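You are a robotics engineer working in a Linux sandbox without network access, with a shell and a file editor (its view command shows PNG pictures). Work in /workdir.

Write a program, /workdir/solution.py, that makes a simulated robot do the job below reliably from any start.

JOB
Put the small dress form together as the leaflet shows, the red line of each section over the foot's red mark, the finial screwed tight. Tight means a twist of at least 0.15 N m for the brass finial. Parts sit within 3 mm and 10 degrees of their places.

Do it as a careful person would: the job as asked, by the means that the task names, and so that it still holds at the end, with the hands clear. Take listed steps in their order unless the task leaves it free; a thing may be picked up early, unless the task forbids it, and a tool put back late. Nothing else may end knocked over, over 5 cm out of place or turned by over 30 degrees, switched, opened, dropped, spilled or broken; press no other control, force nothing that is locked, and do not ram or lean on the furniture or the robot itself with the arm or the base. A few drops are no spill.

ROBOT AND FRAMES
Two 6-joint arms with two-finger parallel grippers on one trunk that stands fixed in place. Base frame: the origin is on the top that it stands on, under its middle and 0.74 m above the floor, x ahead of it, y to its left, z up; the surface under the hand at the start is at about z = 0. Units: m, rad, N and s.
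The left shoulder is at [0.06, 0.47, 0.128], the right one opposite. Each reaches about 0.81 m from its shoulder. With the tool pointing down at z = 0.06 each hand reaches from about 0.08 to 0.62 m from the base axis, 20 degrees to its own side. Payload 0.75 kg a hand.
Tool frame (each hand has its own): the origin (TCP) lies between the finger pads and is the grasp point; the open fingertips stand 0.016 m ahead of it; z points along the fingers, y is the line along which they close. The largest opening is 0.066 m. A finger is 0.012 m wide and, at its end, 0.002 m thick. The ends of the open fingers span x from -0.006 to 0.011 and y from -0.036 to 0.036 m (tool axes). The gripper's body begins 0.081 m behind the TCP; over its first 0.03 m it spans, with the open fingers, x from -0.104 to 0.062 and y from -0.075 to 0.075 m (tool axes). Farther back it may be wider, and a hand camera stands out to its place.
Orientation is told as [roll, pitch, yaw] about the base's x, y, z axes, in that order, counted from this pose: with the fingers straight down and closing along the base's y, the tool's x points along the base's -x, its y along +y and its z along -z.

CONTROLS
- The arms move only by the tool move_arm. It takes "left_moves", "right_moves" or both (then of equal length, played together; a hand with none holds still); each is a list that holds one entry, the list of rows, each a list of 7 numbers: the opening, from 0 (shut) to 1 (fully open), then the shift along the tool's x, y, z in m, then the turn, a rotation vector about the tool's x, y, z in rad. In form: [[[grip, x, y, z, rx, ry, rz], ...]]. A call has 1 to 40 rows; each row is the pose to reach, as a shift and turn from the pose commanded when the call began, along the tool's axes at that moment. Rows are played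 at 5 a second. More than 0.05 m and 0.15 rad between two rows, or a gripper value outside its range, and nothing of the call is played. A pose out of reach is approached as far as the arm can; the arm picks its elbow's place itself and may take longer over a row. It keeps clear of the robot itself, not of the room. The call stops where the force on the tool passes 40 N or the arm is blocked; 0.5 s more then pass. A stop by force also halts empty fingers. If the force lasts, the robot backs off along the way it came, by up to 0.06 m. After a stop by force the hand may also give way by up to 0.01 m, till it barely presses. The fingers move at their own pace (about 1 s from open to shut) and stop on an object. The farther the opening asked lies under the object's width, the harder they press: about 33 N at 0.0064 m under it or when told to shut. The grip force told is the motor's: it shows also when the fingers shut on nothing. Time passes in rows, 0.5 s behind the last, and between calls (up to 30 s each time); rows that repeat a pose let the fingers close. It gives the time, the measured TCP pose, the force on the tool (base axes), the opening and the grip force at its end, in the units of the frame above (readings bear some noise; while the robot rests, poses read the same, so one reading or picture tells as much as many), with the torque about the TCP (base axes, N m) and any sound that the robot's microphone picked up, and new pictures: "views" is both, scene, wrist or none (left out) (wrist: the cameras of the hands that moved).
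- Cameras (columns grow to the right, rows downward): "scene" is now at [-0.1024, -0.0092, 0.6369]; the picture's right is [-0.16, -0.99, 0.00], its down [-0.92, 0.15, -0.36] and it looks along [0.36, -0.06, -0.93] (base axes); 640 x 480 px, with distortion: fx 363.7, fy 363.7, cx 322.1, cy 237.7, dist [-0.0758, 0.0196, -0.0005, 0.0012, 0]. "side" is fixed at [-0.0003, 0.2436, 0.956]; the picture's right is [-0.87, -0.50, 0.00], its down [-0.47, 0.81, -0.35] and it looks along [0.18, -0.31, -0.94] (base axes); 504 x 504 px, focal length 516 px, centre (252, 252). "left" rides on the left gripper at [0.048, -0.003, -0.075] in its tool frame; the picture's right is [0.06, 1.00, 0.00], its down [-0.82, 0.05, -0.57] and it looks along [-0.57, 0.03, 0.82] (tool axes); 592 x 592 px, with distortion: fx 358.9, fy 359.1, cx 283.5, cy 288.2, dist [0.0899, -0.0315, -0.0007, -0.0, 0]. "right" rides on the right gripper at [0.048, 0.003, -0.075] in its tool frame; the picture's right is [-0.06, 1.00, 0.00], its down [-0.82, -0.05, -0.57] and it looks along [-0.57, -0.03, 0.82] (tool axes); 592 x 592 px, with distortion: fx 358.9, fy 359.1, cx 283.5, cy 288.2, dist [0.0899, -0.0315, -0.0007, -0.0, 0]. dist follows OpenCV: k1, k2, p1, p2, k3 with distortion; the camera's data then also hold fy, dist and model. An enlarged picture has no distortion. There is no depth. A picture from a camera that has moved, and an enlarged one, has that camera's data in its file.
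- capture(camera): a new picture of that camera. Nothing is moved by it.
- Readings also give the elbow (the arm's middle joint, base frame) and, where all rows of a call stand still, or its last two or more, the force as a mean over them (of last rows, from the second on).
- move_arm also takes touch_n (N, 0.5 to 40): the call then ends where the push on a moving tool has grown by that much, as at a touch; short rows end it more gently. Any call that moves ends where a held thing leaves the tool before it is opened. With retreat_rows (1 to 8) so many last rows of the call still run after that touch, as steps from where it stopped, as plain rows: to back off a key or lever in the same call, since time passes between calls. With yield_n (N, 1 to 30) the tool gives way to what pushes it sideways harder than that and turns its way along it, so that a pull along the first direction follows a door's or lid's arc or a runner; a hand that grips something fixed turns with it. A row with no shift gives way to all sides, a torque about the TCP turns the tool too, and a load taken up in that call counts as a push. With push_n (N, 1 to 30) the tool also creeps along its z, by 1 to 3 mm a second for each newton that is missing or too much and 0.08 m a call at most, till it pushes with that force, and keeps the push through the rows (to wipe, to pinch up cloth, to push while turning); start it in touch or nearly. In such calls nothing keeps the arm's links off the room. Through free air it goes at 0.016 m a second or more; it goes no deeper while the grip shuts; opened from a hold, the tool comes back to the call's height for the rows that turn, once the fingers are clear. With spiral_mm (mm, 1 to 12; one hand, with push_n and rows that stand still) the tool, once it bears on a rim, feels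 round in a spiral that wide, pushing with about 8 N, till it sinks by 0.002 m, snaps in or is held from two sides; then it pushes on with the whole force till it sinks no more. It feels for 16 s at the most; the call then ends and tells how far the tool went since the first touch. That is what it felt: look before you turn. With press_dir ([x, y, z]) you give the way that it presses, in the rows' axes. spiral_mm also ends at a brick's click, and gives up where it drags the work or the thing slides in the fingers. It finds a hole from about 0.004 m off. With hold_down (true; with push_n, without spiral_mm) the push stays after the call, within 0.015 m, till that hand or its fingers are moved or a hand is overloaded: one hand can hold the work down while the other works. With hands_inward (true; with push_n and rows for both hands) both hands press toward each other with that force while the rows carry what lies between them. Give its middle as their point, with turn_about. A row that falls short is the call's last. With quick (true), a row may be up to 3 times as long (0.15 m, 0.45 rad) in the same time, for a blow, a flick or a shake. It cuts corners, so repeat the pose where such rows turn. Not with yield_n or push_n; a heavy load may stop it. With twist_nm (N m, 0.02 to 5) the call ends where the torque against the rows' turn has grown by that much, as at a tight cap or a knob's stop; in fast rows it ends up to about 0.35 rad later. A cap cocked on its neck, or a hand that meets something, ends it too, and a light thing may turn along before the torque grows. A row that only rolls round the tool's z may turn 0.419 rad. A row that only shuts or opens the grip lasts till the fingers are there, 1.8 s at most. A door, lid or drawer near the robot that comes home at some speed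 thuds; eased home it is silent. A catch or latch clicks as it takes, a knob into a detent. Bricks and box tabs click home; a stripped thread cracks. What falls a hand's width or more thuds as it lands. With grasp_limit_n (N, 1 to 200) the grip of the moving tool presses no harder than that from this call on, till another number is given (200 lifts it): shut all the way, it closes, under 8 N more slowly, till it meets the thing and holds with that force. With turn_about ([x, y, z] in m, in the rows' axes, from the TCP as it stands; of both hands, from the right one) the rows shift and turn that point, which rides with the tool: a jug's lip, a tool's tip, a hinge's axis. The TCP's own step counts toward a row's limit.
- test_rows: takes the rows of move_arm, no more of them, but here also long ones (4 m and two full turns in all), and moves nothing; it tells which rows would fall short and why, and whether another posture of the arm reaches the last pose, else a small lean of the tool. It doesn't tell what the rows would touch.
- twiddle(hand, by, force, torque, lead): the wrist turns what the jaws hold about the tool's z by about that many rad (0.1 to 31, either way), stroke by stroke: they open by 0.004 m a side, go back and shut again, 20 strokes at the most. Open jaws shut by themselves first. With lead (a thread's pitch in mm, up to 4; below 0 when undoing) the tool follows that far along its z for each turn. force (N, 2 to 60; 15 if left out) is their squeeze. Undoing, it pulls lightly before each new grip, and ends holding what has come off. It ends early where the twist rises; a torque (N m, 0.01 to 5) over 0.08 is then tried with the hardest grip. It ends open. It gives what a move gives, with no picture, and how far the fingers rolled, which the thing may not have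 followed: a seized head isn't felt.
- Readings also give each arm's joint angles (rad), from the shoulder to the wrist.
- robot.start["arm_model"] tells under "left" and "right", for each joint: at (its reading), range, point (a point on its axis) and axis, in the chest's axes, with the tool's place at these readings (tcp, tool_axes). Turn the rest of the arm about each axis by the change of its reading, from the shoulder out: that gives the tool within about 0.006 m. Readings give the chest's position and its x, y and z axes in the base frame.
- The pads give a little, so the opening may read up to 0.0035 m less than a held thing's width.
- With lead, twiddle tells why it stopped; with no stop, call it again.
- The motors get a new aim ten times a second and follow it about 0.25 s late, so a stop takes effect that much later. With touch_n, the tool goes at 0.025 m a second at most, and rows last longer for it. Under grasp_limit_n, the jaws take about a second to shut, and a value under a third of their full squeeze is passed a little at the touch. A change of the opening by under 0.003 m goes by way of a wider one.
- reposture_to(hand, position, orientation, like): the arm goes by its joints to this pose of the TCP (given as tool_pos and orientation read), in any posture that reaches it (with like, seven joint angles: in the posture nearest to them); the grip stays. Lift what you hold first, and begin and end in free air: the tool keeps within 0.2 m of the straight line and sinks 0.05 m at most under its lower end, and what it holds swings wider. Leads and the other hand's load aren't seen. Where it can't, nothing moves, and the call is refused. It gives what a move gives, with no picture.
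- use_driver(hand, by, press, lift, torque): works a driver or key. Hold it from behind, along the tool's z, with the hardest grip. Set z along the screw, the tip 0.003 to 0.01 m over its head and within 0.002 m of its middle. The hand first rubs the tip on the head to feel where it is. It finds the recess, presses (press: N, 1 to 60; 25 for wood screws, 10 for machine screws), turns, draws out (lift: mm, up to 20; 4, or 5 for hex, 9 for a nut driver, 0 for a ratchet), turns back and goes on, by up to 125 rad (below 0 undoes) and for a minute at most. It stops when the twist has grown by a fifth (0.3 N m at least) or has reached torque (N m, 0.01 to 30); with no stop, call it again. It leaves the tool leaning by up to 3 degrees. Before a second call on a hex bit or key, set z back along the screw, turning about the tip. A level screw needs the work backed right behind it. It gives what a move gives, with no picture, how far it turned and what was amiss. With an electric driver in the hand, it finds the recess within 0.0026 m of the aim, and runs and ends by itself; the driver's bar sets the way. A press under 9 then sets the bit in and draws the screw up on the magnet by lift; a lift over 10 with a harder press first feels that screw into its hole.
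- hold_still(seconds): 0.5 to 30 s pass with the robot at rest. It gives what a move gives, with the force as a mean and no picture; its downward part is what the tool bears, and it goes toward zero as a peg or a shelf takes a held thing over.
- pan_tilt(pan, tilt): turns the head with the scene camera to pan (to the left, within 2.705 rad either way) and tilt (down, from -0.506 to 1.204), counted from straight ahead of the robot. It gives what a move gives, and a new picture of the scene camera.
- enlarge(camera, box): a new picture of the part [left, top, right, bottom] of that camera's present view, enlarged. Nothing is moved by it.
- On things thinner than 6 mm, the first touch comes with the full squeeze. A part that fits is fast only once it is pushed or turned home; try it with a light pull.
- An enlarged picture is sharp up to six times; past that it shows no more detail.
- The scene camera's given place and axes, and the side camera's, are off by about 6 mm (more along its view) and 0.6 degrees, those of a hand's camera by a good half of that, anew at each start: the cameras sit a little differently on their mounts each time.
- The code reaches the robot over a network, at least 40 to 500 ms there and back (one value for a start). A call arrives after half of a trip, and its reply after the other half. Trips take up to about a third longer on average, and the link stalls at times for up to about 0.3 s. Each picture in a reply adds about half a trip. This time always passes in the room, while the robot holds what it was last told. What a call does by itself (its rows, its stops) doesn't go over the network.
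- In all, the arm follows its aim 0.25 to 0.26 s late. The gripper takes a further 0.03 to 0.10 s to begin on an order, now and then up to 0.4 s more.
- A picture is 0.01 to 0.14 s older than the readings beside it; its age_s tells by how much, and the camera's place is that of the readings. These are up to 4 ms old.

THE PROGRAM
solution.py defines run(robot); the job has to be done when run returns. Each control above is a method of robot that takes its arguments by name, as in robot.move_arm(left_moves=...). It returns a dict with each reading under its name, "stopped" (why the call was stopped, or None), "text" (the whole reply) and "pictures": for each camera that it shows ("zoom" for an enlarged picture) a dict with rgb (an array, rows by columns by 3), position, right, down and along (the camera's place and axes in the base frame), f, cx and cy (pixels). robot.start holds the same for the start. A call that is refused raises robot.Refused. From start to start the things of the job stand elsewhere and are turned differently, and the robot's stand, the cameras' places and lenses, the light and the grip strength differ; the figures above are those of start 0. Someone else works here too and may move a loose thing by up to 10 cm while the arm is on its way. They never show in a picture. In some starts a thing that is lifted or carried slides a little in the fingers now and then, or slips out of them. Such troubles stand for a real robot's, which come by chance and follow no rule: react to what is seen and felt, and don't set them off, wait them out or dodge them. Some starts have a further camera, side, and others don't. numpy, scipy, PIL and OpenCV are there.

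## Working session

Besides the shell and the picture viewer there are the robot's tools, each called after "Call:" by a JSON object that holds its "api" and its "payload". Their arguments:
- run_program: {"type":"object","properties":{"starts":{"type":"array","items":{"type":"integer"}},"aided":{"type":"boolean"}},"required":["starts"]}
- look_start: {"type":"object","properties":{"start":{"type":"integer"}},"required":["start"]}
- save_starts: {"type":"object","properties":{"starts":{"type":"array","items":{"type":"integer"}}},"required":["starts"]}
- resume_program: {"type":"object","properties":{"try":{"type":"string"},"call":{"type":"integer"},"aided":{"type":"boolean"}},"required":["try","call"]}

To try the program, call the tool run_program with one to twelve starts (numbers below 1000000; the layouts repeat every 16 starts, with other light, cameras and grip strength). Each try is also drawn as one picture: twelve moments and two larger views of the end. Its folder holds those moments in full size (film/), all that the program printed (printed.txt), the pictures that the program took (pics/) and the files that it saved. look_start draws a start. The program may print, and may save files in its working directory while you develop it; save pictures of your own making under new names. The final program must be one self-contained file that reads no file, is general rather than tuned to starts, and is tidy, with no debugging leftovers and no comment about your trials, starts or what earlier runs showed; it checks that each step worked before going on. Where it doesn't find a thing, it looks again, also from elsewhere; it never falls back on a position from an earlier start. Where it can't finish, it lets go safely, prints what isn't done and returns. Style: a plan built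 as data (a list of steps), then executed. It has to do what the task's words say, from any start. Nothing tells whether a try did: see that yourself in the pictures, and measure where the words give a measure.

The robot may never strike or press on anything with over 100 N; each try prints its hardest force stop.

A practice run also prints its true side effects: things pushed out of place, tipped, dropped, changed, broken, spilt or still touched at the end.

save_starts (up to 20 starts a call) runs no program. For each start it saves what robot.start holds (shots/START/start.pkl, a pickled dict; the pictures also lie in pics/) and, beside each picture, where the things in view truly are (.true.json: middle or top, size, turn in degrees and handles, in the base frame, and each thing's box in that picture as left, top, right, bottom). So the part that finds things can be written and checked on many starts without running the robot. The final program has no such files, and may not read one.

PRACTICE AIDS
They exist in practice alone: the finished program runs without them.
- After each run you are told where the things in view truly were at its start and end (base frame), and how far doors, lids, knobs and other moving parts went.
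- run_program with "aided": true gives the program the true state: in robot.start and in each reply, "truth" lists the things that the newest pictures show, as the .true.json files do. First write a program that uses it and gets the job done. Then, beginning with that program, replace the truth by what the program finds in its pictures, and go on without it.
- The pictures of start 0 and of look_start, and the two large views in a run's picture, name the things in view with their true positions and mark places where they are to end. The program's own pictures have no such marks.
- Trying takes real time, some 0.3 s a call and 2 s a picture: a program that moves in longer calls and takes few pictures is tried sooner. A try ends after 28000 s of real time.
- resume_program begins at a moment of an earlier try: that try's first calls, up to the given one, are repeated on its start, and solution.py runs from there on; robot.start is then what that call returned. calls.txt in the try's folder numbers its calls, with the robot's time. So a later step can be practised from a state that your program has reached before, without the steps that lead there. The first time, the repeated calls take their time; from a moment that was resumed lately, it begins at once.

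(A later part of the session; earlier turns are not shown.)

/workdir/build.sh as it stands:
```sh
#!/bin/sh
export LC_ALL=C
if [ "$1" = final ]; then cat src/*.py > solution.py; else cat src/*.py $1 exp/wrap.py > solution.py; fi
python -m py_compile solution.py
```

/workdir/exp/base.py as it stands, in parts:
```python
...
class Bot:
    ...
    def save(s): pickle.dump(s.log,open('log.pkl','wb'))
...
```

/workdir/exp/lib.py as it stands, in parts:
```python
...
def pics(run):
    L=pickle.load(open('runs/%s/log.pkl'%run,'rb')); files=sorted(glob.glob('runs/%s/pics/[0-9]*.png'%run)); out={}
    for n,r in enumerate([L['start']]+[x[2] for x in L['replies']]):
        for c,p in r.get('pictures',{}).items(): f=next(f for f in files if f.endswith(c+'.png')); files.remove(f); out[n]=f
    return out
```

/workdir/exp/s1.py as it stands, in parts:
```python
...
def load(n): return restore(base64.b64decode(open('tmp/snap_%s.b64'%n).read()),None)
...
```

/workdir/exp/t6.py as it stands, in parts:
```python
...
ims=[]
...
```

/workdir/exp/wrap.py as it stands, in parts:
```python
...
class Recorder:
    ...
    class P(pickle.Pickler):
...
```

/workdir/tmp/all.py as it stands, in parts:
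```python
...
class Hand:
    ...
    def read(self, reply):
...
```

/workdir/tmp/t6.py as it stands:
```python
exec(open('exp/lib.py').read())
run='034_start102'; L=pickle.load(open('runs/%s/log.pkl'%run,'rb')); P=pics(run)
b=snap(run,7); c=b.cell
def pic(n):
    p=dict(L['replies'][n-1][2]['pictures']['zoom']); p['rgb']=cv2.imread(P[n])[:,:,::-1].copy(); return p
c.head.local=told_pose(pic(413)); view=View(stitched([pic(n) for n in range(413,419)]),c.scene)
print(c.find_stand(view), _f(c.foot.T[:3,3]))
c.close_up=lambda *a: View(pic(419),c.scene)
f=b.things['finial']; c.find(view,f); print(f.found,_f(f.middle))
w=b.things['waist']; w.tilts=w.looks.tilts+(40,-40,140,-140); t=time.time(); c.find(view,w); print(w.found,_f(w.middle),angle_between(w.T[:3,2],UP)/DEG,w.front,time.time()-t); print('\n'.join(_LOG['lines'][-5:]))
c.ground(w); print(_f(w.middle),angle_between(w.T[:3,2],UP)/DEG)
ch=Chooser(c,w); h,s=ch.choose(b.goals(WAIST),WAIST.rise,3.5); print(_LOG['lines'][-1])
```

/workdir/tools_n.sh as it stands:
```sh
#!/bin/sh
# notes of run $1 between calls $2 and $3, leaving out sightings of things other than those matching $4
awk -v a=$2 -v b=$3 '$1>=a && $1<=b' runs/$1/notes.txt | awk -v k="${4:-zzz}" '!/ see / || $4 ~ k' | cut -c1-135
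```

```bash
cd /workdir; export LC_ALL=C OMP_NUM_THREADS=1; sed -i "s/^    b.cell.__dict__.setdefault('random'.*/&\n    for t in b.things.values(): t.__dict__.setdefault('tilts', t.looks.tilts)/" exp/wrap.py; ./build.sh; python tmp/t6.py; ./tools_n.sh 034_start109 228 241 'plate'; cat > tmp/t1.py <<'E'
exec(open('exp/lib.py').read())
from PIL import Image
run='034_start109'; ims=[]
L=pickle.load(open('runs/%s/log.pkl'%run,'rb')); P=pics(run)
for n in range(236,245): print(n,[(e['centre'],e['tilt']) for e in L['replies'][n-1][2].get('truth',[]) if e['name']=='neck plate'])
for n in (233,238,253):
    n=max(k for k in P if k<=n)
    ims.append(np.array(Image.open(P[n]).convert('RGB').resize((592,592))))
Image.fromarray(np.hstack(ims)).save('tmp/a.png')
E
python tmp/t1.py; grep -n -B1 -A6 "^PEDESTAL\|^BODY\|^FINGERS" src/g_arm.py
```

```text
True (146.2 80.4 0.0)
True (213.3 -113.1 21.8)
True (200.5 -68.6 33.8) 40.72439062203786 0.0 4.9363274574279785
  0    cand finial 0.75
  0    see scene finial True 0.77 n96 d3.4 first 0.71 (-0.2 0.1 0.3)(0.0 -0.2 -0.2)
  0   find finial True (213 -113 22) tilt 1
  0    cand waist 0.93
  0   find waist True (201 -69 34) tilt 41
(200.7 -68.6 33.3) 40.809701113073885
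  0  choose waist left angle 45 (3.5 -0.9 29.5) direct
228   move right 1 to (147 -23 263) err (0.3 -0.5 1.0)(0.0 -0.2 0.0) F (-0 1 -1)
228 LET_GO right pole 1015s
229   grip right 66.0 -> 65.5
230   move right 1 to (126 -41 310) err (0.7 0.4 -0.1)(0.3 -0.1 0.2) F (1 0 -1)
230 CHECK_SEAT right neck 1019s
232   move right 2 to (330 -469 278) err (0.2 1.3 -0.5)(0.1 -0.3 0.2) F (0 1 -0)
233   height neck (0.1 -0.1 0.4)(-0.1 0.5 0.2)
233 FIT plate 1031s
233 CHECK_TABLE 1031s
235    see scene plate True 0.83 n54 d0.4 (-0.0 0.0 -0.0)(0.0 -0.0 0.0)
235 FETCH plate 1034s
235 BRING_WITHIN_REACH plate 1034s
235   awkward plate 0.13
235 STAND_UP plate 1034s
235  choose NONE
235 MAKE_ROOM plate  1043s
235 PUSH plate  1050s
235 CHOOSE_PUSH plate  1050s
235   push left (26.1 336.1 15.7) (0.5 0.5 -0.7) (80.0 0.0 0.0)
236   grip left 0.0 -> 0.0
237   move left 1 to (-2 309 55) err (-0.3 0.1 0.1)(0.2 0.0 -0.1) F (-1 -2 0)
238    see hand plate True 0.72 n44 d0.8 (0.3 -0.5 0.2)(-0.0 0.0 -0.1)
239   move left 1 to (26 335 16) err (0.0 -0.4 0.5)(0.1 -0.1 0.1) F (-0 0 -1)
240   move left 1 to (114 336 16) err (-0.3 0.1 0.5)(-0.2 0.2 -0.2) F (-0 1 1)
241   move left 1 to (115 335 16) err (0.6 -0.6 0.6)(-0.3 -0.0 -0.1) F (0 0 1)
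236 [([0.047, 0.348, 0.005], 0)]
237 [([0.047, 0.348, 0.005], 0)]
238 [([0.047, 0.348, 0.005], 0)]
239 [([0.047, 0.348, 0.005], 0)]
240 [([0.098, 0.372, 0.005], 0)]
241 [([0.098, 0.372, 0.005], 0)]
242 [([0.098, 0.372, 0.005], 0)]
243 [([0.098, 0.372, 0.005], 0)]
244 [([0.098, 0.372, 0.005], 0)]
91-# The link that each piece rides on, its shape, and how far it keeps off things when it has to come close.
92:BODY = [
93-    (0, Shape([block((-25, 25), (-50, 50), (90, 300)), block((0, 85), (-50, 50), (275, 325))],
94-              spacing=30 * MM), 15 * MM),
95-    (1, Shape([block((-25, 25), (-42, 42), (-20, 90)), block((-22, 22), (-28, 28), (90, 320))],
96-              spacing=22 * MM), 12 * MM),
97-    (2, Shape([block((-45, 22), (-30, 30), (-15, 70))], spacing=18 * MM), 10 * MM),
98-    (3, Shape([block((-22, 22), (-75, 75), (-100, -81)), block((-45, 25), (-25, 25), (-135, -100)),
--
101-]
102:FINGERS = {side: Shape([Prism([(z, x0, x1, *sorted((0, side * thick))) for z, x0, x1, thick in
103-                               [(-81, -28, 30, 30), (-50, -28, 30, 24), (16, -6, 9, 2.5)]])], spacing=5 * MM)
104-           for side in (-1, 1)}
105-# What the robot keeps its own arms off: each pedestal, from its shoulder, and the head's mast.
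106:PEDESTAL = Shape([Lathe([(-128, 107), (-36, 105)], power=2.7), Lathe([(-36, 66), (25, 54)])], spacing=4 * MM)
107-MAST = Shape([Lathe([(0, 60), (16, 60)]), block((-42, 42), (-42, 42), (0, 58)),
108-              Prism([(40, -42, 22, -29, 29), (600, -182, -118, -29, 29)])], spacing=6 * MM)
```

View /workdir/tmp/a.png

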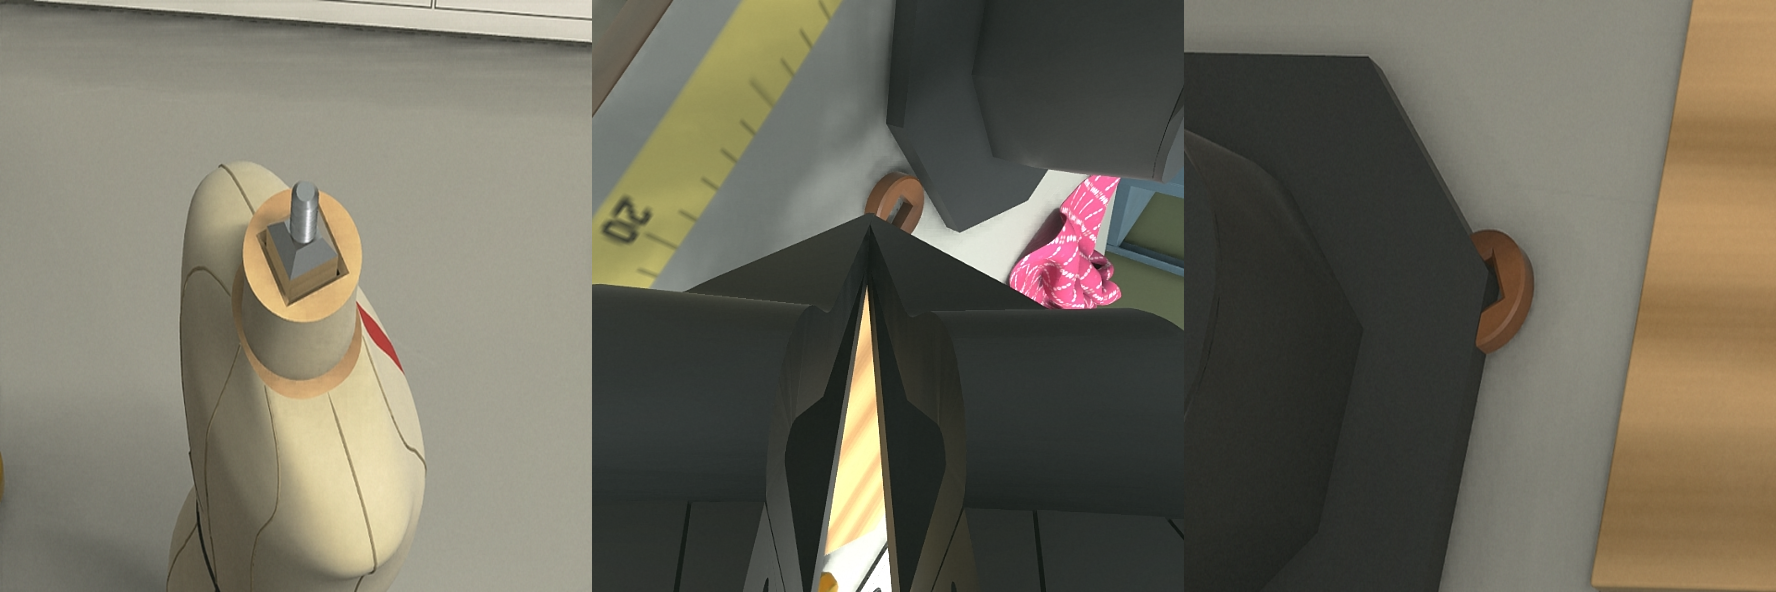

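```bash
cd /workdir && ls && wc -l src/*.py && cat src/m_work.py
```

```text
__pycache__
build.sh
exp
mkres.sh
old
pics
runs
shots
solution.py
src
start0
tmp
tools_m.py
tools_n.sh
   119 src/a_head.py
   160 src/b_shapes.py
    93 src/bb_belief.py
    82 src/c_things.py
   218 src/e_fit.py
   121 src/f_find.py
   108 src/g_arm.py
   199 src/h_hand.py
   127 src/i_room.py
   279 src/j_cell.py
   250 src/k_holds.py
   358 src/m_work.py
   359 src/p_form.py
    47 src/z_plan.py
  2520 total


# ---------------------------------------------------------------- looking, taking and putting down

class Worker:
    """The robot's plain skills."""

    def __init__(self, robot):
        self.cell = Cell(robot)
        self.belief, self.things, self.hands = self.cell.belief, self.cell.things, self.cell.hands

    def travel(self, hand, T):
        """Goes there round everything, giving the more room the less the arm is known."""
        goal = hand.joints(T)
        if goal is None:
            raise Trouble(f"the {hand.side} hand can't reach that far")
        margin = 16 * MM + min(self.belief.doubt(hand.tool, self.cell.foot, np.zeros(3)), 20 * MM)
        hand.follow(Room(self.cell, hand).route(goal, hand.width, hand.held, margin))

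    def withdraw(self, hand):
        if apart(hand.T, hand.rest) > 50 * MM:
            self.travel(hand, hand.rest)
        hand.regain_aim()

    def clear_view(self):
        """Draws both hands up and back from the table before anything is known of it."""
        for hand in self.hands:
            hand.regain_aim()
            hand.follow([np.linspace(hand.q, hand.joints(hand.rest), 25)])

    def survey(self):
        cell, plain = self.cell, self.cell.aim_head()
        cell.learn_cast(plain)
        view = cell.overview(3, 2)
        for thing in self.things.values():
            cell.find(plain if thing.name == "leaflet" else view, thing)
        if not cell.foot.found:
            raise Trouble("the foot isn't found")
        cell.ground(*cell.found())
        if cell.pole.found and self.things["pole board"].found:
            cell.rests = inverse(self.things["pole board"].T) @ cell.pole.T
        cell.find_clutter(plain)

    def viewpoints(self, hand, point, distance, azimuths):
        """Tool poses, with room around them, from which the hand's camera looks at the point along those azimuths."""
        room = Room(self.cell, hand)
        margin = 20 * MM + self.belief.doubt(hand.tool, self.cell.foot, np.zeros(3)) / 2
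        for azimuth, tilt in itertools.product(azimuths, (0, 25 * DEG, -25 * DEG)):
            R = pointing(azimuth, tilt)
            T = pose(R, point - R @ apply(hand.mount, UP * distance))
            q = hand.joints(T)
            if strain(q) < 0.7 and room.gap(q, OPENING) > min(margin, 28 * MM):
                yield T

    def view_from(self, hand, T):
        self.travel(hand, T)
        view = self.cell.capture(hand)
        self.cell.learn_cast(view)
        self.cell.look(view, self.cell.found())
        return view

    def calibrate(self, side):
        """Shows the things to the hand's camera from postures far apart, which teaches the arm's errors."""
        cell, hand, visited = self.cell, next(hand for hand in self.hands if hand.side == side), []
        near = sorted((t for t in cell.found() if t.name in GRIPS), key=lambda t: norm(t.middle - hand.base[:3, 3]))
        for rank, thing in enumerate([cell.foot, *near[:1], cell.foot, *near[1:3]]):
            facing = heading(thing.middle - hand.base[:3, 3])
            azimuths = facing + np.arange(-4, 5) * 30 * DEG * (rank > 0)
            options = list(self.viewpoints(hand, thing.middle, 0.24 if rank else 0.32, np.unique(azimuths)))
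            if options:
                T = max(options, key=lambda T: min((norm(hand.joints(T) - q) for q in visited), default=0))
                self.view_from(hand, T)
                visited.append(hand.q)
        self.withdraw(hand)

    def confirm_front(self, thing):
        """Looks at the side where the red line should be, unless enough of it has been seen."""
        for hand in sorted(self.hands, key=lambda hand: norm(thing.middle - hand.base[:3, 3])):
            if len(thing.shape.red) and thing.front < 25:
                azimuths = heading(thing.T[:3, 1]) + np.array([0, 180, 35, -35, 145, -145]) * DEG
                for T in itertools.islice(self.viewpoints(hand, thing.middle, 0.22, azimuths), 1):
                    self.view_from(hand, T)
                    self.withdraw(hand)

    def check_table(self):
        """Makes sure that the loose things lie where they are believed to, and finds those that don't."""
        cell = self.cell
        loose = [thing for thing in self.things.values() if thing.parent is None and thing.name != "leaflet"]
        missing = cell.look(cell.overview(2, 1), [thing for thing in loose if thing.found])
        if missing or not all(thing.found for thing in loose):
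            view, stand_found = cell.overview(3, 2), True
            for thing in cell.look(view, missing):
                if thing is cell.foot:
                    stand_found = cell.find_stand(view)
                elif thing.name in FLAT:
                    cell.sight(view, thing, pushed(thing))
                else:
                    thing.found = False
            for thing in loose:
                if not thing.found:
                    cell.find(view, thing)
                    cell.ground(thing)
            if not stand_found:
                raise Trouble("the foot isn't found")

    def search(self, thing):
        """Looks for the thing propped up as well, and then with the hands' cameras, first where it was last known."""
        thing.tilts = thing.looks.tilts + (40, -40, 140, -140)
        self.cell.find(self.cell.overview(3, 2), thing)
        spots = [np.array([x, y, 0]) for x in (0.05, 0.33) for y in (-0.25, 0, 0.25)]
        for spot in [thing.middle * [1, 1, 0], *sorted(spots, key=lambda spot: norm(spot - thing.middle))]:
            for hand in sorted(self.hands, key=lambda hand: norm(spot - hand.base[:3, 3]))[:1 + (abs(spot[1]) < 0.12)]:
                azimuths = heading(spot - hand.base[:3, 3]) + np.array([0, 40, -40]) * DEG
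                for T in itertools.islice(self.viewpoints(hand, spot, 0.27, azimuths), 0 if thing.found else 1):
                    self.cell.find(self.view_from(hand, T), thing)
                    self.withdraw(hand)
        if not thing.found:
            raise Trouble(f"the {thing.name} isn't found")
        self.cell.ground(thing)

    def inspect(self, hand, thing):
        """Looks at the thing from near by before it is touched. Raises unless it lies about as was planned for."""
        cell, view, axis = self.cell, self.cell.capture(hand), thing.T[:3, 2]
        if not cell.sight(view, thing, cell.leaning(thing)):
            cell.find(view, thing)
            cell.ground(thing)
            raise Trouble(f"the {thing.name} isn't where it was")
        cell.look(view, [other for other in cell.found() if other is not thing])
        cell.ground(thing)
        if angle_between(axis, thing.T[:3, 2]) > 8 * DEG:
            raise Trouble(f"the {thing.name} leans otherwise than it seemed")

    def approach(self, hold, thing):
        """Brings the open hand round the thing, after a look at it from near by."""
        hand = hold.hand

        def standoff():
            gap, T = Room(self.cell, hand, **{thing.name: None}).standoff(thing.T @ hold.grasp, hold.opening)
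            if gap <= 0:
                raise Trouble(f"there is no room to take the {thing.name}")
            return T

        hand.open_to(hold.opening)
        self.travel(hand, standoff())
        self.inspect(hand, thing)
        hand.settle(standoff(), 2 * MM, 2)
        hand.settle(thing.T @ hold.grasp, 0.9 * MM, 4)

    def pick(self, hold, thing, lift):
        hand = hold.hand
        thing.failed.append((hand, hold.grasp))
        self.approach(hold, thing)
        hand.open_to(0)
        if not -9 * MM < hand.width - hold.width < 4 * MM:
            raise Trouble(f"the fingers closed to {hand.width / MM:.0f} mm on the {thing.name}")
        self.belief.attach(thing, hand.tool)
        hand.held, hand.taken_at = thing, hand.T
        self.belief.loosen(thing, 1.5 * MM, 3 * DEG, hand.T)
        hand.glide(shifted(hand.T, UP * lift))
        self.check_hold(hand)
        thing.failed.pop()

    def check_hold(self, hand):
        """Measures how the thing sits in the fingers, where it may have slid. Returns the picture."""
        thing, view = hand.held, self.cell.capture(hand)
        if hand.width < 4 * MM:
            hand.lose_load()
            raise Trouble(f"the {thing.name} has slipped out")
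        self.belief.loosen(thing, np.array([1, 0.3, 1]) * MM, np.array([0.5, 1.5, 0.5]) * DEG, hand.T)
        upset, sunk = (np.array([7, 1, 7]) * MM, np.array([3, 14, 6]) * DEG, hand.T), np.array([0, 8, 16]) * MM
        if thing.name == "finial":  # a shiny ball tells little of its distance, so it is only let slide down
            upset, sunk = (np.array([0.7, 0.7, 5]) * MM, np.full(3, 3 * DEG), pose(None, thing.middle)), [0]
        if not self.cell.sight(view, thing, upset, sunk):
            raise Trouble(f"the {thing.name} isn't seen in the fingers")
        return view

    def between_fingers(self, hand):
        return [thing for thing in self.cell.found() if norm(thing.middle - hand.T[:3, 3]) < 25 * MM]

    def let_go(self, hand, parent=None):
        """Opens the fingers and backs away from what is between them."""
        thing = hand.held
        hand.held = None
        if thing:
            self.belief.attach(thing, parent)
            self.belief.loosen(thing, 1.5 * MM, 3 * DEG, thing.T)
        room = Room(self.cell, hand, **{t.name: None for t in [thing, *self.between_fingers(hand)] if t})
        hand.open_to(OPENING if room.gap(hand.q, OPENING, grasping=True) > 5 * MM else hand.opening)
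        gap, T = room.standoff(hand.T, hand.opening)
        for way in ([T] if gap > 0 else []) + [shifted(hand.T, -hand.T[:3, 2] * back * MM) for back in (40, 20)]:
            if hand.line(hand.T, way) is not None:
                hand.glide(way)
                break

    def set_down(self, hand, T):
        thing = hand.held
        self.travel(hand, shifted(T, UP * Chooser.LIFT) @ inverse(thing.local))
        view = self.check_hold(hand)
        self.cell.look(view, [other for other in self.cell.found() if other is not thing])
        hand.settle(shifted(T, UP * 5 * MM) @ inverse(thing.local), 2 * MM, 2)
        hand.glide(shifted(T, -UP * 0.5 * MM) @ inverse(thing.local), 0.15, free=False)
        self.let_go(hand)
        self.cell.sight(self.cell.capture(hand), thing, self.cell.leaning(thing))
        self.cell.ground(thing)

    def put_back(self, hand):
        """Lowers the held thing to the place that it was taken from, or till it touches."""
        self.travel(hand, shifted(hand.taken_at, UP * Chooser.LIFT))
        hand.glide(hand.taken_at, 0.15, free=False, touch_n=12)

    def choose_push(self, thing, pushes):
        """The hand, its first pose and the shift for the cheapest of the pushes (cost, point on its line, shift)."""
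        cell, X = self.cell, apply(thing.T, thing.shape.cloud)
        riders = {other.name: None for other in cell.riding_on(thing)}
        rooms = {hand: (Room(cell, hand), Room(cell, hand, **riders)) for hand in self.hands}
        height = X[:, 2].min() + (4.5 * MM if thing.name in FLAT else min(thing.shape.height / 2, 9 * MM))
        leans, options = list(itertools.product((45, 25), (0, 20, -20, 45, -45))), []
        if np.ptp(X[:, 2]) < 25 * MM:
            leans += [(0, 0), *itertools.product((45, 25), (85, -85))]
        for cost, point, shift in pushes:
            tips, way = np.array([*point[:2], height]), unit(shift)
            behind = np.max((tips - X[norm(np.cross(X - tips, way)) < 6 * MM]) @ way, initial=0)
            for hand, (tilt, aside), roll in itertools.product(self.hands, leans, (-90, 90)):
                R = pointing(heading(way) + aside * DEG, tilt * DEG) @ about_z(roll * DEG)
                first = pose(R, tips - way * (behind + 8 * MM) - R[:, 2] * 16 * MM)
                strains = strain(hand.joints(first)) + strain(hand.joints(shifted(first, shift + way * 8 * MM)))
                options.append((cost + strains + (abs(aside) + 45 - tilt) / 40, hand, first, shift))

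        def risk(hand, first, shift):
            gap = rooms[hand][0].standoff(first, 0)[0]
            if gap > 0:
                gap = min(gap, rooms[hand][1].gap_along(first, shifted(first, shift + unit(shift) * 8 * MM), 0))
            return np.exp(-gap / (4 * MM)) if gap > 0 else np.inf

        options = cheapest(options, risk, 8)
        if not options:
            raise Trouble(f"the {thing.name} can't be pushed to a better place")
        return options[0][1:]

    def shifts(self, thing):
        """The shifts over the table that are open to the thing."""
        cell, X = self.cell, apply(thing.T, thing.shape.sample(300))
        room = Room(cell, self.hands[0], **{other.name: None for other in cell.riding_on(thing)})
        least = min(5 * MM, room.distance(X, 0) - MM)
        for azimuth, length in itertools.product(np.arange(24) * 15 * DEG, np.array([15, 24, 33, 42, 60, 80]) * MM):
            shift = level(azimuth) * length
            swept = np.vstack([X + shift * share for share in (0.25, 0.5, 0.75, 1)])
            on_table = swept[:, 0].min() > TABLE[0, 0] + 25 * MM
            uphill = np.any(cell.floor(swept, 2 * MM) >= swept[:, 2] + 2 * MM)
            if on_table and not uphill and room.distance(swept, 0) > least and room.distance(X + shift, 0) > 5 * MM:
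                yield shift

    def push(self, thing, pushes):
        """Pushes the thing over the table with the shut fingertips, and measures it afresh."""
        cell = self.cell
        hand, first, shift = self.choose_push(thing, pushes)
        first, way = inverse(thing.T) @ first, unit(shift)
        hand.open_to(0)
        self.travel(hand, Room(cell, hand).standoff(thing.T @ first, 0)[1])
        if thing in cell.look(cell.capture(hand), cell.found()):
            raise Trouble(f"the {thing.name} isn't where it was")
        hand.settle(thing.T @ first, 1.2 * MM, 3, weights=[0.5, 0.5, 1])
        last = shifted(thing.T @ first, shift + way * 8 * MM)
        hand.glide(last, 0.15, free=False)
        hand.glide(shifted(last, way * np.clip((last - hand.T)[:3, 3] @ way, 0, 10 * MM)), 0.15, free=False)
        thing.local = shifted(thing.local, shift - way * ((last - hand.T)[:3, 3] @ way))
        self.belief.loosen(thing, np.array([5, 5, 0.1]) * MM, np.array([0.1, 0.1, 5]) * DEG, pose(None, thing.middle))
        hand.glide(shifted(hand.T, -hand.T[:3, 2] * 40 * MM - way * 5 * MM))
        if thing is cell.foot:
            cell.look(cell.capture(hand), cell.riding_on(thing))
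        self.withdraw(hand)
        hand.open_to(OPENING)
        if thing is cell.foot:
            view = cell.close_up(*(other.middle for other in cell.riding_on(thing)))
            cell.sight(view, thing, pushed(thing))
            cell.look(view, cell.found())
        else:
            thing.found = False

    def make_room(self, thing, cost):
        """Pushes a thing to where its pose costs less, or at least away from its neighbours and the table's edge."""
        room, X = Room(self.cell, self.hands[0], **{thing.name: None}), apply(thing.T, thing.shape.cloud[::40])

        def price(shift):
            free = min(room.tree.query(X + shift)[0].min(), (X + shift)[:, 0].min() - TABLE[0, 0] - 30 * MM)
            remote = norm((thing.middle + shift)[:2] - [0.2, np.sign(thing.middle[1]) * 0.19])
            there = min(cost(shifted(thing.T, shift)), 7)
            return there + 3 * np.exp(-free / 0.02) + (norm(shift) + 1.3 * remote) / 0.06

        self.push(thing, [(price(shift), thing.middle, shift) for shift in self.shifts(thing)])
        thing.failed.clear()

    def spin(self, thing, angle):
        """Turns a lying thing by roughly this angle, with a push beside its middle."""
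        X, pushes = apply(thing.T, thing.shape.cloud) - thing.middle, []
        for azimuth in heading(thing.T[:3, 2]) + np.arange(4) * np.pi / 2:
            aside = level(azimuth - np.sign(angle) * np.pi / 2)
            length = np.clip(0.45 * abs(angle) / DEG, 10, 32) * MM
            pushes.append((0, thing.middle + aside * 0.55 * (X @ aside).max(), level(azimuth) * length))
        self.push(thing, pushes)

    def choose_tipping(self, thing, T, rooms):
        """The cost, the hand, the face to come down and the tool's roll, for tipping the thing nearer to upright."""
        options = []
        for ahead in [-UP] if T[2, 2] > -0.7 else [np.array([0, side, 0]) for side in (-1, 1)]:
            tipping = Tipping(self.cell, thing, T, ahead)
            swept = np.vstack([apply(tipping.tipped(angle * DEG), thing.shape.cloud[::20]) for angle in (30, 60, 90)])
            free = swept[:, 0].min() > TABLE[0, 0] + 20 * MM and rooms[self.hands[0]].distance(swept, 0) > 3 * MM
            if free and tipping.open_to_fingers():
                for hand, roll in itertools.product(self.hands, (1, -1)):
                    tools = [shifted(tool, UP * 3 * MM) for tool in tipping.tools(roll)]
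                    options.append((max(strain(hand.joints(tool)) for tool in tools), hand, ahead, roll, tools))

        def risk(hand, ahead, roll, tools):
            gap = min(rooms[hand].standoff(tools[0], OPENING)[0], rooms[hand].standoff(tools[-1], OPENING)[0],
                      *(rooms[hand].gap_along(A, B, OPENING) for A, B in zip(tools, tools[1:])))
            return np.exp(-gap / (4 * MM)) if gap > 0 else np.inf

        return (*cheapest(options, risk, 3), (np.inf, None, None, None))[0][:4]

    def help_up(self, thing):
        """Tips a fallen thing nearer to upright, or else turns or pushes it to where that can be done."""
        rooms = {hand: Room(self.cell, hand, **{thing.name: None}) for hand in self.hands}

        def cost(T, angle):
            middle = apply(T, thing.shape.middle)
            return self.choose_tipping(thing, pose(about_z(angle), middle) @ shifted(T, -middle), rooms)[0]

        _, hand, ahead, roll = self.choose_tipping(thing, thing.T, rooms)
        if hand:
            return self.tip(hand, thing, ahead, roll)
        angles = wrap(np.arange(18) * 20 * DEG)
        usable = np.array([cost(thing.T, angle) < np.inf for angle in angles])
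        if usable.any():
            with suppress(Trouble):
                narrow = np.sum([~np.roll(usable, k) for k in (-1, 1)], 0)
                return self.spin(thing, angles[usable][np.argmin((abs(angles) + narrow)[usable])])
        self.make_room(thing, lambda T: min(cost(T, k * np.pi / 2) + abs(k) for k in (0, 1, -1, 2)))

    def tip(self, hand, thing, ahead, roll):
        """Gives a fallen thing a quarter turn over its lower edge."""
        first = Tipping(self.cell, thing, thing.T, ahead).tools(roll)[0]
        hand.open_to(OPENING)
        self.travel(hand, Room(self.cell, hand, **{thing.name: None}).standoff(shifted(first, UP * 3 * MM), OPENING)[1])
        self.inspect(hand, thing)
        tipping = Tipping(self.cell, thing, thing.T, ahead)
        tools = tipping.tools(roll)
        lines = [hand.line(A, B) for A, B in zip(tools, tools[1:])]
        if any(line is None for line in lines):
            raise Trouble(f"the {hand.side} hand can't tip the {thing.name}")
        hand.settle(tools[0], MM, 3)
        thing.found = False
        if tipping.pinched:
            hand.open_to(0)
        hand.follow([np.vstack(lines)], 0.25, free=False)
        hand.open_to(OPENING)
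        hand.glide(shifted(hand.T, -hand.T[:3, 2] * 55 * MM))
        self.withdraw(hand)
```

```bash
cd /workdir && cat src/a_head.py src/b_shapes.py src/c_things.py
```

```text
"""Assembles the small dress form as its leaflet shows."""
import itertools
from collections.abc import Callable
from contextlib import suppress
from dataclasses import dataclass
from functools import cached_property

import cv2
import numpy as np
from scipy.interpolate import PchipInterpolator
from scipy.spatial import cKDTree
from scipy.spatial.transform import Rotation

MM = 0.001
DEG = np.pi / 180
UP = np.array([0.0, 0.0, 1.0])


# ---------------------------------------------------------------- geometry

def turn(vector):
    return cv2.Rodrigues(np.asarray(vector, float))[0]


def turn_of(R):
    return Rotation.from_matrix(R).as_rotvec()


def about_x(angle):
    c, s = np.cos(angle), np.sin(angle)
    return np.array([[1, 0, 0], [0, c, -s], [0, s, c]])


def about_y(angle):
    c, s = np.cos(angle), np.sin(angle)
    return np.array([[c, 0, s], [0, 1, 0], [-s, 0, c]])


def about_z(angle):
    c, s = np.cos(angle), np.sin(angle)
    return np.array([[c, -s, 0], [s, c, 0], [0, 0, 1]])


def pose(R=None, p=(0, 0, 0)):
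    T = np.eye(4)
    if R is not None:
        T[:3, :3] = R
    T[:3, 3] = p
    return T


def inverse(T):
    return pose(T[:3, :3].T, -T[:3, :3].T @ T[:3, 3])


def apply(T, points):
    return np.asarray(points) @ T[:3, :3].T + T[:3, 3]


def shifted(T, shift):
    return pose(T[:3, :3], T[:3, 3] + shift)


def nudged(T, twist):
    """T after a shift and a turn about its own origin, both in base axes."""
    return pose(turn(twist[3:]) @ T[:3, :3], T[:3, 3] + twist[:3])


def twist_between(A, B):
    return np.r_[B[:3, 3] - A[:3, 3], turn_of(B[:3, :3] @ A[:3, :3].T)]


def norm(v):
    return np.linalg.norm(v, axis=-1)


def unit(v):
    v = np.asarray(v, float)
    return v / np.maximum(norm(v), 1e-12)[..., None]


def wrap(angle, period=2 * np.pi):
    return (angle + period / 2) % period - period / 2


def heading(v):
    return np.arctan2(v[1], v[0])


def level(angle):
    return np.array([np.cos(angle), np.sin(angle), 0.0])


def angle_between(a, b):
    return np.arccos(np.clip(unit(a) @ unit(b), -1, 1))


def swing(a, b):
    """The smallest rotation that takes direction a to direction b."""
    return turn(unit(np.cross(a, b)) * angle_between(a, b))


def lever(reach):
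    """Carries a twist about one point over to a point that lies so far from it."""
    L = np.eye(6)
    L[:3, 3:] = np.cross(reach, np.eye(3))
    return L


def scatter(T, shift, tilt, about):
    """The covariance of T's twist, if it may shift along and turn about the axes of another pose."""
    G = lever(T[:3, 3] - about[:3, 3]) @ np.kron(np.eye(2), about[:3, :3])
    return G * np.r_[np.broadcast_to(shift, 3), np.broadcast_to(tilt, 3)] ** 2 @ G.T


def widest(covariance, reach):
    """The largest spread, in m, that a twist's covariance gives a point so far from its origin."""
    L = lever(reach)[:3]
    return np.sqrt(np.linalg.eigvalsh(L @ covariance @ L.T)[-1])


# ---------------------------------------------------------------- shapes

def thinned(points, spacing):
    points = points.reshape(-1, 3)
    return points[np.unique(np.round(points / spacing), axis=0, return_index=True)[1]]


class Lathe:
    """A round or oval solid. Rings in mm: z, half width, then half depths to the front (-y) and the back."""

    def __init__(self, rings, sharp=(), power=2.0):
        rings = np.array([(list(r) + [r[1]] * 2)[:4] for r in rings], float) * MM
        breaks = sorted({0, len(rings) - 1, *sharp})
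        self.power, self.skins, profile = power, [], []
        angles = np.linspace(0, 2 * np.pi, 96, endpoint=False)
        for first, last in zip(breaks, breaks[1:]):
            part = rings[first:last + 1]
            along = np.r_[0, np.cumsum(norm(np.diff(part[:, :2], axis=0)))]
            dense = PchipInterpolator(along, part)(np.linspace(0, along[-1], int(along[-1] / MM) + 3))
            points = self.surface(dense, angles)
            around = np.roll(points, -1, 1) - np.roll(points, 1, 1)
            self.skins.append((points, unit(np.cross(around, np.gradient(points, axis=0))), unit(around)))
            profile.append(dense)
        self.profile = np.vstack(profile)
        below = [np.tile(-UP, (len(angles), 1))] + [skin[1][-1] for skin in self.skins]
        above = [skin[1][0] for skin in self.skins] + [np.tile(UP, (len(angles), 1))]
        rims = [(skin[0][0], skin[2][0]) for skin in self.skins] + [(self.skins[-1][0][-1], self.skins[-1][2][-1])]
        self.edges = np.vstack([np.stack([*rim, a, b], 1) for rim, a, b in zip(rims, below, above)])
        wide = self.profile.max(0)
        self.box = np.array([[-wide[1], -wide[2], rings[0, 0]], [wide[1], wide[3], rings[-1, 0]]])

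    def surface(self, rings, angles):
        c, s = np.cos(angles), np.sin(angles)
        scale = (abs(c) ** self.power + abs(s) ** self.power) ** (-1 / self.power)
        x, y = rings[:, 1:2] * c * scale, np.where(s < 0, rings[:, 2:3], rings[:, 3:4]) * s * scale
        return np.stack([x, y, rings[:, :1] + 0 * x], -1)

    def depth(self, X):
        """About how deep points lie inside; negative outside."""
        x, y, z = np.moveaxis(X, -1, 0)
        wide, front, back = (np.interp(z, self.profile[:, 0], self.profile[:, k]) for k in (1, 2, 3))
        deep = np.where(y < 0, front, back)
        radius = (abs(x / wide) ** self.power + abs(y / deep) ** self.power) ** (1 / self.power)
        return np.minimum((1 - radius) * deep, np.minimum(z - self.box[0, 2], self.box[1, 2] - z))

    def outline(self, eye):
        """Points where the smooth sides turn away from the eye, and the outline's direction there."""
        found = []
        for points, normals, _ in self.skins:
            facing = np.sum(normals * (eye - points), -1)
            for axis in (0, 1):
                beside = np.roll(facing, -1, axis)
                cross = facing * beside < 0
                if axis == 0:
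                    cross[-1] = False
                t = (facing[cross] / (facing[cross] - beside[cross]))[:, None]
                X, N = (a[cross] * (1 - t) + np.roll(a, -1, axis)[cross] * t for a in (points, normals))
                found.append(np.stack([X, unit(np.cross(N, eye - X)), N, N], 1))
        return np.vstack(found)

    def cloud(self, spacing):
        """Points on the convex hull."""
        z, sizes = self.profile[:, 0], self.profile[:, 1:]
        heights = np.linspace(z[0], z[-1], int(np.ptp(z) / MM) + 2)
        t = (heights[:, None, None] - z[:, None]) / (z - z[:, None] + 1e-12)
        chords = sizes[:, None] + t[..., None] * (sizes - sizes[:, None])
        hull = np.c_[heights, np.where((abs(t - 0.5) < 0.501)[..., None], chords, 0).max((1, 2))]
        ends = [hull[k] * [1, s, s, s] for k in (0, -1) for s in np.arange(0, 1, MM / hull[k, 1])]
        return thinned(self.surface(np.vstack([hull, ends]), np.arange(0, 2 * np.pi, 0.02)), spacing)


class Prism:
    """A solid of rectangular rings in mm: z and a half width, or z, x0, x1, y0, y1."""

    def __init__(self, rings, hollow=False):
        self.rings = np.array([r if len(r) == 5 else (r[0], -r[1], r[1], -r[1], r[1]) for r in rings], float) * MM
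        corners = np.array([[(x0, y0, z), (x1, y0, z), (x1, y1, z), (x0, y1, z)] for z, x0, x1, y0, y1 in self.rings])
        around = np.roll(corners, -1, 1) - corners
        sides = unit(np.cross(around[:-1], np.diff(corners, axis=0))) * (-1 if hollow else 1)
        faces = np.concatenate([np.tile(-UP, (1, 4, 1)), sides, np.tile(UP, (1, 4, 1))])
        lines = [(corners[i, k], around[i, k], faces[i, k], faces[i + 1, k])
                 for i in range(len(corners)) for k in range(4)]
        if not hollow:
            lines += [(corners[i, k], corners[i + 1, k] - corners[i, k], sides[i, k - 1], sides[i, k])
                      for i in range(len(sides)) for k in range(4)]
        self.edges = np.array([(start + run * (j + 0.5) / n, unit(run), a, b) for start, run, a, b in lines
                               for n in [int(np.clip(norm(run) / MM, 1, 150))] for j in range(n)])
        self.corners, self.box = corners, np.array([corners.min((0, 1)), corners.max((0, 1))])

    def side_depth(self, X):
        x, y, z = np.moveaxis(X, -1, 0)
        x0, x1, y0, y1 = (np.interp(z, self.rings[:, 0], self.rings[:, k]) for k in (1, 2, 3, 4))
        return np.minimum(np.minimum(x - x0, x1 - x), np.minimum(y - y0, y1 - y))

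    def depth(self, X):
        return np.minimum(self.side_depth(X), np.minimum(X[..., 2] - self.box[0, 2], self.box[1, 2] - X[..., 2]))

    def outline(self, eye):
        return np.zeros((0, 4, 3))

    def cloud(self, spacing):
        """Points on the faces."""
        c = self.corners
        sides = [(c[i, k - 1], c[i, k], c[i + 1, k], c[i + 1, k - 1]) for i in range(len(c) - 1) for k in range(4)]
        points = []
        for a, b, d, e in [c[0], c[-1], *sides]:
            u = np.linspace(0, 1, int(max(norm(b - a), norm(d - e)) / spacing) + 2)[:, None, None]
            v = np.linspace(0, 1, int(norm(e - a) / spacing) + 2)[:, None]
            points.append(((a + u * (b - a)) * (1 - v) + (e + u * (d - e)) * v).reshape(-1, 3))
        return thinned(np.vstack(points), spacing / 2)


class Shape:
    """Solids with perhaps a square hole along z and a red line down the front of the first solid."""

    def __init__(self, solids, hole=None, red=0.0, spacing=2.5 * MM):
        self.solids, self.hole, self.red = solids, hole, np.zeros((0, 4, 3))
        edges = [s.edges for s in solids] + ([hole.edges] if hole else [])
        if red:
            angles = -np.pi / 2 + np.array([-red, 0, red])
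            band = solids[0].surface(solids[0].profile, angles)
            run = unit(np.gradient(band, axis=0))
            normal = unit(np.cross([1, 0, 0], run[:, 1]))
            left, self.red, right = (np.stack([band[:, k], run[:, k], normal, normal], 1) for k in range(3))
            edges += [left, right]
        self.edges = np.vstack(edges)
        self.box = np.array([np.min([s.box[0] for s in solids], 0), np.max([s.box[1] for s in solids], 0)])
        self.middle = self.box.mean(0)
        self.corners = np.array(list(itertools.product(*self.box.T)))
        self.height = self.box[1, 2]
        self.cloud = np.vstack([s.cloud(spacing) for s in solids])

    def sample(self, count):
        """At most so many points of the cloud."""
        return self.cloud[::len(self.cloud) // count + 1]

    def facing(self, eye):
        """The edges and outlines that face the eye: rows of point, direction and the normals of both faces."""
        toward = unit(eye - self.edges[:, 0])
        front = np.sum(self.edges[:, 2:] * toward[:, None], -1).max(1) > 0.05
        return np.vstack([self.edges[front]] + [s.outline(eye) for s in self.solids])

    def hides(self, X, eye, margin):
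        """Which of the points lie behind this shape, grown by the margin, as seen from the eye."""
        hidden = np.zeros(len(X), bool)
        ray = eye - X + 1e-9
        steps = np.linspace(0.1, 1, 18) ** 2
        for solid in self.solids:
            ends = (solid.box + [[-margin], [margin]] - X[:, None]) / ray[:, None]
            near, far = np.maximum(ends.min(1).max(1), 0), np.minimum(ends.max(1).min(1), 1)
            rows = np.flatnonzero((far > near) & ~hidden)
            if len(rows):
                P = X[rows, None] + ray[rows, None] * (near[rows, None] + (far - near)[rows, None] * steps)[..., None]
                depth = solid.depth(P)
                if self.hole and margin < 0:
                    depth = np.minimum(depth, -self.hole.side_depth(P))
                hidden[rows] = depth.max(1) > -margin
        return hidden


# ---------------------------------------------------------------- the things on the table
# Each has z up its axis from its underside, and its front (the red line) toward -y.

def bored(rings, sharp=(), power=2.0, red=0.0, floor=None):
    top = rings[-1][0]
    mouth = [(0, 7.9), (1.5, 6.4)] if floor is None else [(floor, 6.4)]
    return Shape([Lathe(rings, sharp, power)], Prism([*mouth, (top - 1.5, 6.4), (top, 7.9)], hollow=True), red)


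SHAPES = {
    "foot": bored([(0, 57.7), (7.8, 58), (12, 55.1), (15.7, 38.1), (21.6, 21.8), (25.9, 17.9), (40, 18)],
                  sharp=(1, 2, 5), red=0.1, floor=12),
    "pole": Shape([Prism([(0, 4.5), (3, 6), (258.2, 6), (261.8, 3.1)]), Lathe([(30, 17), (34, 17)]),
                   Lathe([(261.8, 2.9), (272.3, 2.9)])]),
    "column": bored([(0, 16), (3.8, 16), (7, 12.5), (12, 14.2), (18, 14.8), (24, 14.3), (29, 12.2), (32, 16), (36, 16)],
                    sharp=(1, 2, 6, 7)),
    "hip": bored([(0, 43.1, 26.7, 28.1), (9.9, 43.2, 26.5, 28.8), (19.8, 43.2, 26.5, 29), (29.7, 42, 26.2, 25.4),
                  (39.5, 39.4, 25.5, 23.3), (50, 35.1, 24.1, 23.6)], power=2.34, red=0.09),
    "waist": bored([(0, 35.1, 24.1, 23.5), (8.9, 31.6, 22.7, 19.8), (18.8, 29.6, 21.9, 19.9), (29.7, 31, 22.6, 20.7),
                    (42, 34.1, 24.9, 22.1)], power=2.34, red=0.09),
    "bust": bored([(0, 34.1, 24.9, 22), (9.9, 36, 29.1, 22.6), (21.8, 37.4, 32, 23.4), (33.6, 39, 30.3, 23.6),
                   (44.5, 41.5, 25.3, 22.7), (52.4, 45.1, 21, 19.7), (57.4, 44.4, 18.5, 18.2), (62.3, 39.5, 16.5, 16.7),
                   (66.3, 31.6, 15.3, 15.6), (71, 16.9, 14, 14.6)], power=2.34, red=0.09),
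    "neck": bored([(0, 13.5), (10, 12.6), (20, 13.6)]),
    "plate": bored([(0, 15), (0.8, 15.9), (8, 16), (9, 15)], sharp=(1, 2)),
    "finial": Shape([Lathe([(0, 9.7), (3, 10), (5.3, 8.1), (9, 11.4), (13, 13.4), (17, 13.1), (20, 13.2), (23, 10.3),
                            (26, 6), (30.4, 2.3)], sharp=(1, 2))]),
    "section board": Shape([Prism([(0.3, -95, 95, -135, 135), (7.8, -95, 95, -135, 135)])], spacing=4 * MM),
    "pole board": Shape([Prism([(0.3, -85, 85, -145, 145), (7.8, -85, 85, -145, 145)])], spacing=4 * MM),
    "leaflet": Shape([Prism([(0, -210, 210, -95, -94), (265, -210, 210, 52, 53)])], spacing=8 * MM),
}
RESTS = Shape([Prism([(z + end, -20, 20, -20, -6) for end in (-6, 6)]) for z in (78.5, 214.5)])  # in the pole's frame

# Brightness, redness and yellowness as logarithms relative to the table's: lowest and highest.
COLOURS = {
    "black": ((-2.0, -0.14, -0.13), (-0.35, 0.04, 0.05)),
    "wood": ((-0.4, 0.12, 0.18), (0.5, 0.25, 0.34)),
    "canvas": ((-0.55, -0.01, 0.065), (0.45, 0.09, 0.17)),
    "dark wood": ((-1.2, 0.14, 0.06), (-0.3, 0.45, 0.33)),
    "brass": ((-1.0, 0.13, 0.38), (0.4, 0.4, 1.5)),
    "red": ((-1.2, 0.5, -0.2), (0.3, 2.0, 0.3)),
    "paper": ((0.25, -0.06, -0.14), (1.2, 0.06, 0.06)),
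    "steel": ((-0.7, -0.08, -0.1), (0.8, 0.05, 0.04)),
}


@dataclass
class Looks:
    """The colour that marks a thing and all that it shows, the tilts it can rest in and its turns to try (degrees)."""
    mark: str
    colours: tuple
    tilts: tuple
    turns: range


BOARD = Looks("wood", ("wood", "canvas"), (0,), range(0, 180, 2))
SECTION = Looks("canvas", ("canvas", "wood", "red", "black"), (0, 90, -90, 180), range(0, 360, 18))
TURNED_WOOD = Looks("dark wood", ("dark wood", "black"), (0, 90), range(0, 180, 18))
LOOKS = {
    "foot": Looks("black", ("black", "red"), (0,), range(0, 360, 10)),
    "pole": Looks("brass", ("steel", "brass"), (90,), range(0, 360, 2)),
    "bust": SECTION, "hip": SECTION, "waist": SECTION, "column": TURNED_WOOD, "plate": TURNED_WOOD,
    "finial": Looks("brass", ("brass",), (0, 76, 139), range(0, 360, 24)),
    "neck": Looks("canvas", ("canvas", "wood", "black"), (0, 90), range(0, 180, 18)),
    "section board": BOARD, "pole board": BOARD,
    "leaflet": Looks("paper", ("paper",), (0,), range(-150, -30, 3)),
}
FLAT = ("foot", "section board", "pole board", "leaflet")
TABLE = np.array([[-0.07, -0.55], [0.66, 0.55]])


class Thing(Frame):
    def __init__(self, name):
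        super().__init__(np.eye(4))
        self.name, self.shape, self.looks = name, SHAPES[name], LOOKS[name]
        self.found, self.front, self.failed, self.tilts = False, 0.0, [], self.looks.tilts

    @property
    def middle(self):
        return apply(self.T, self.shape.middle)
```

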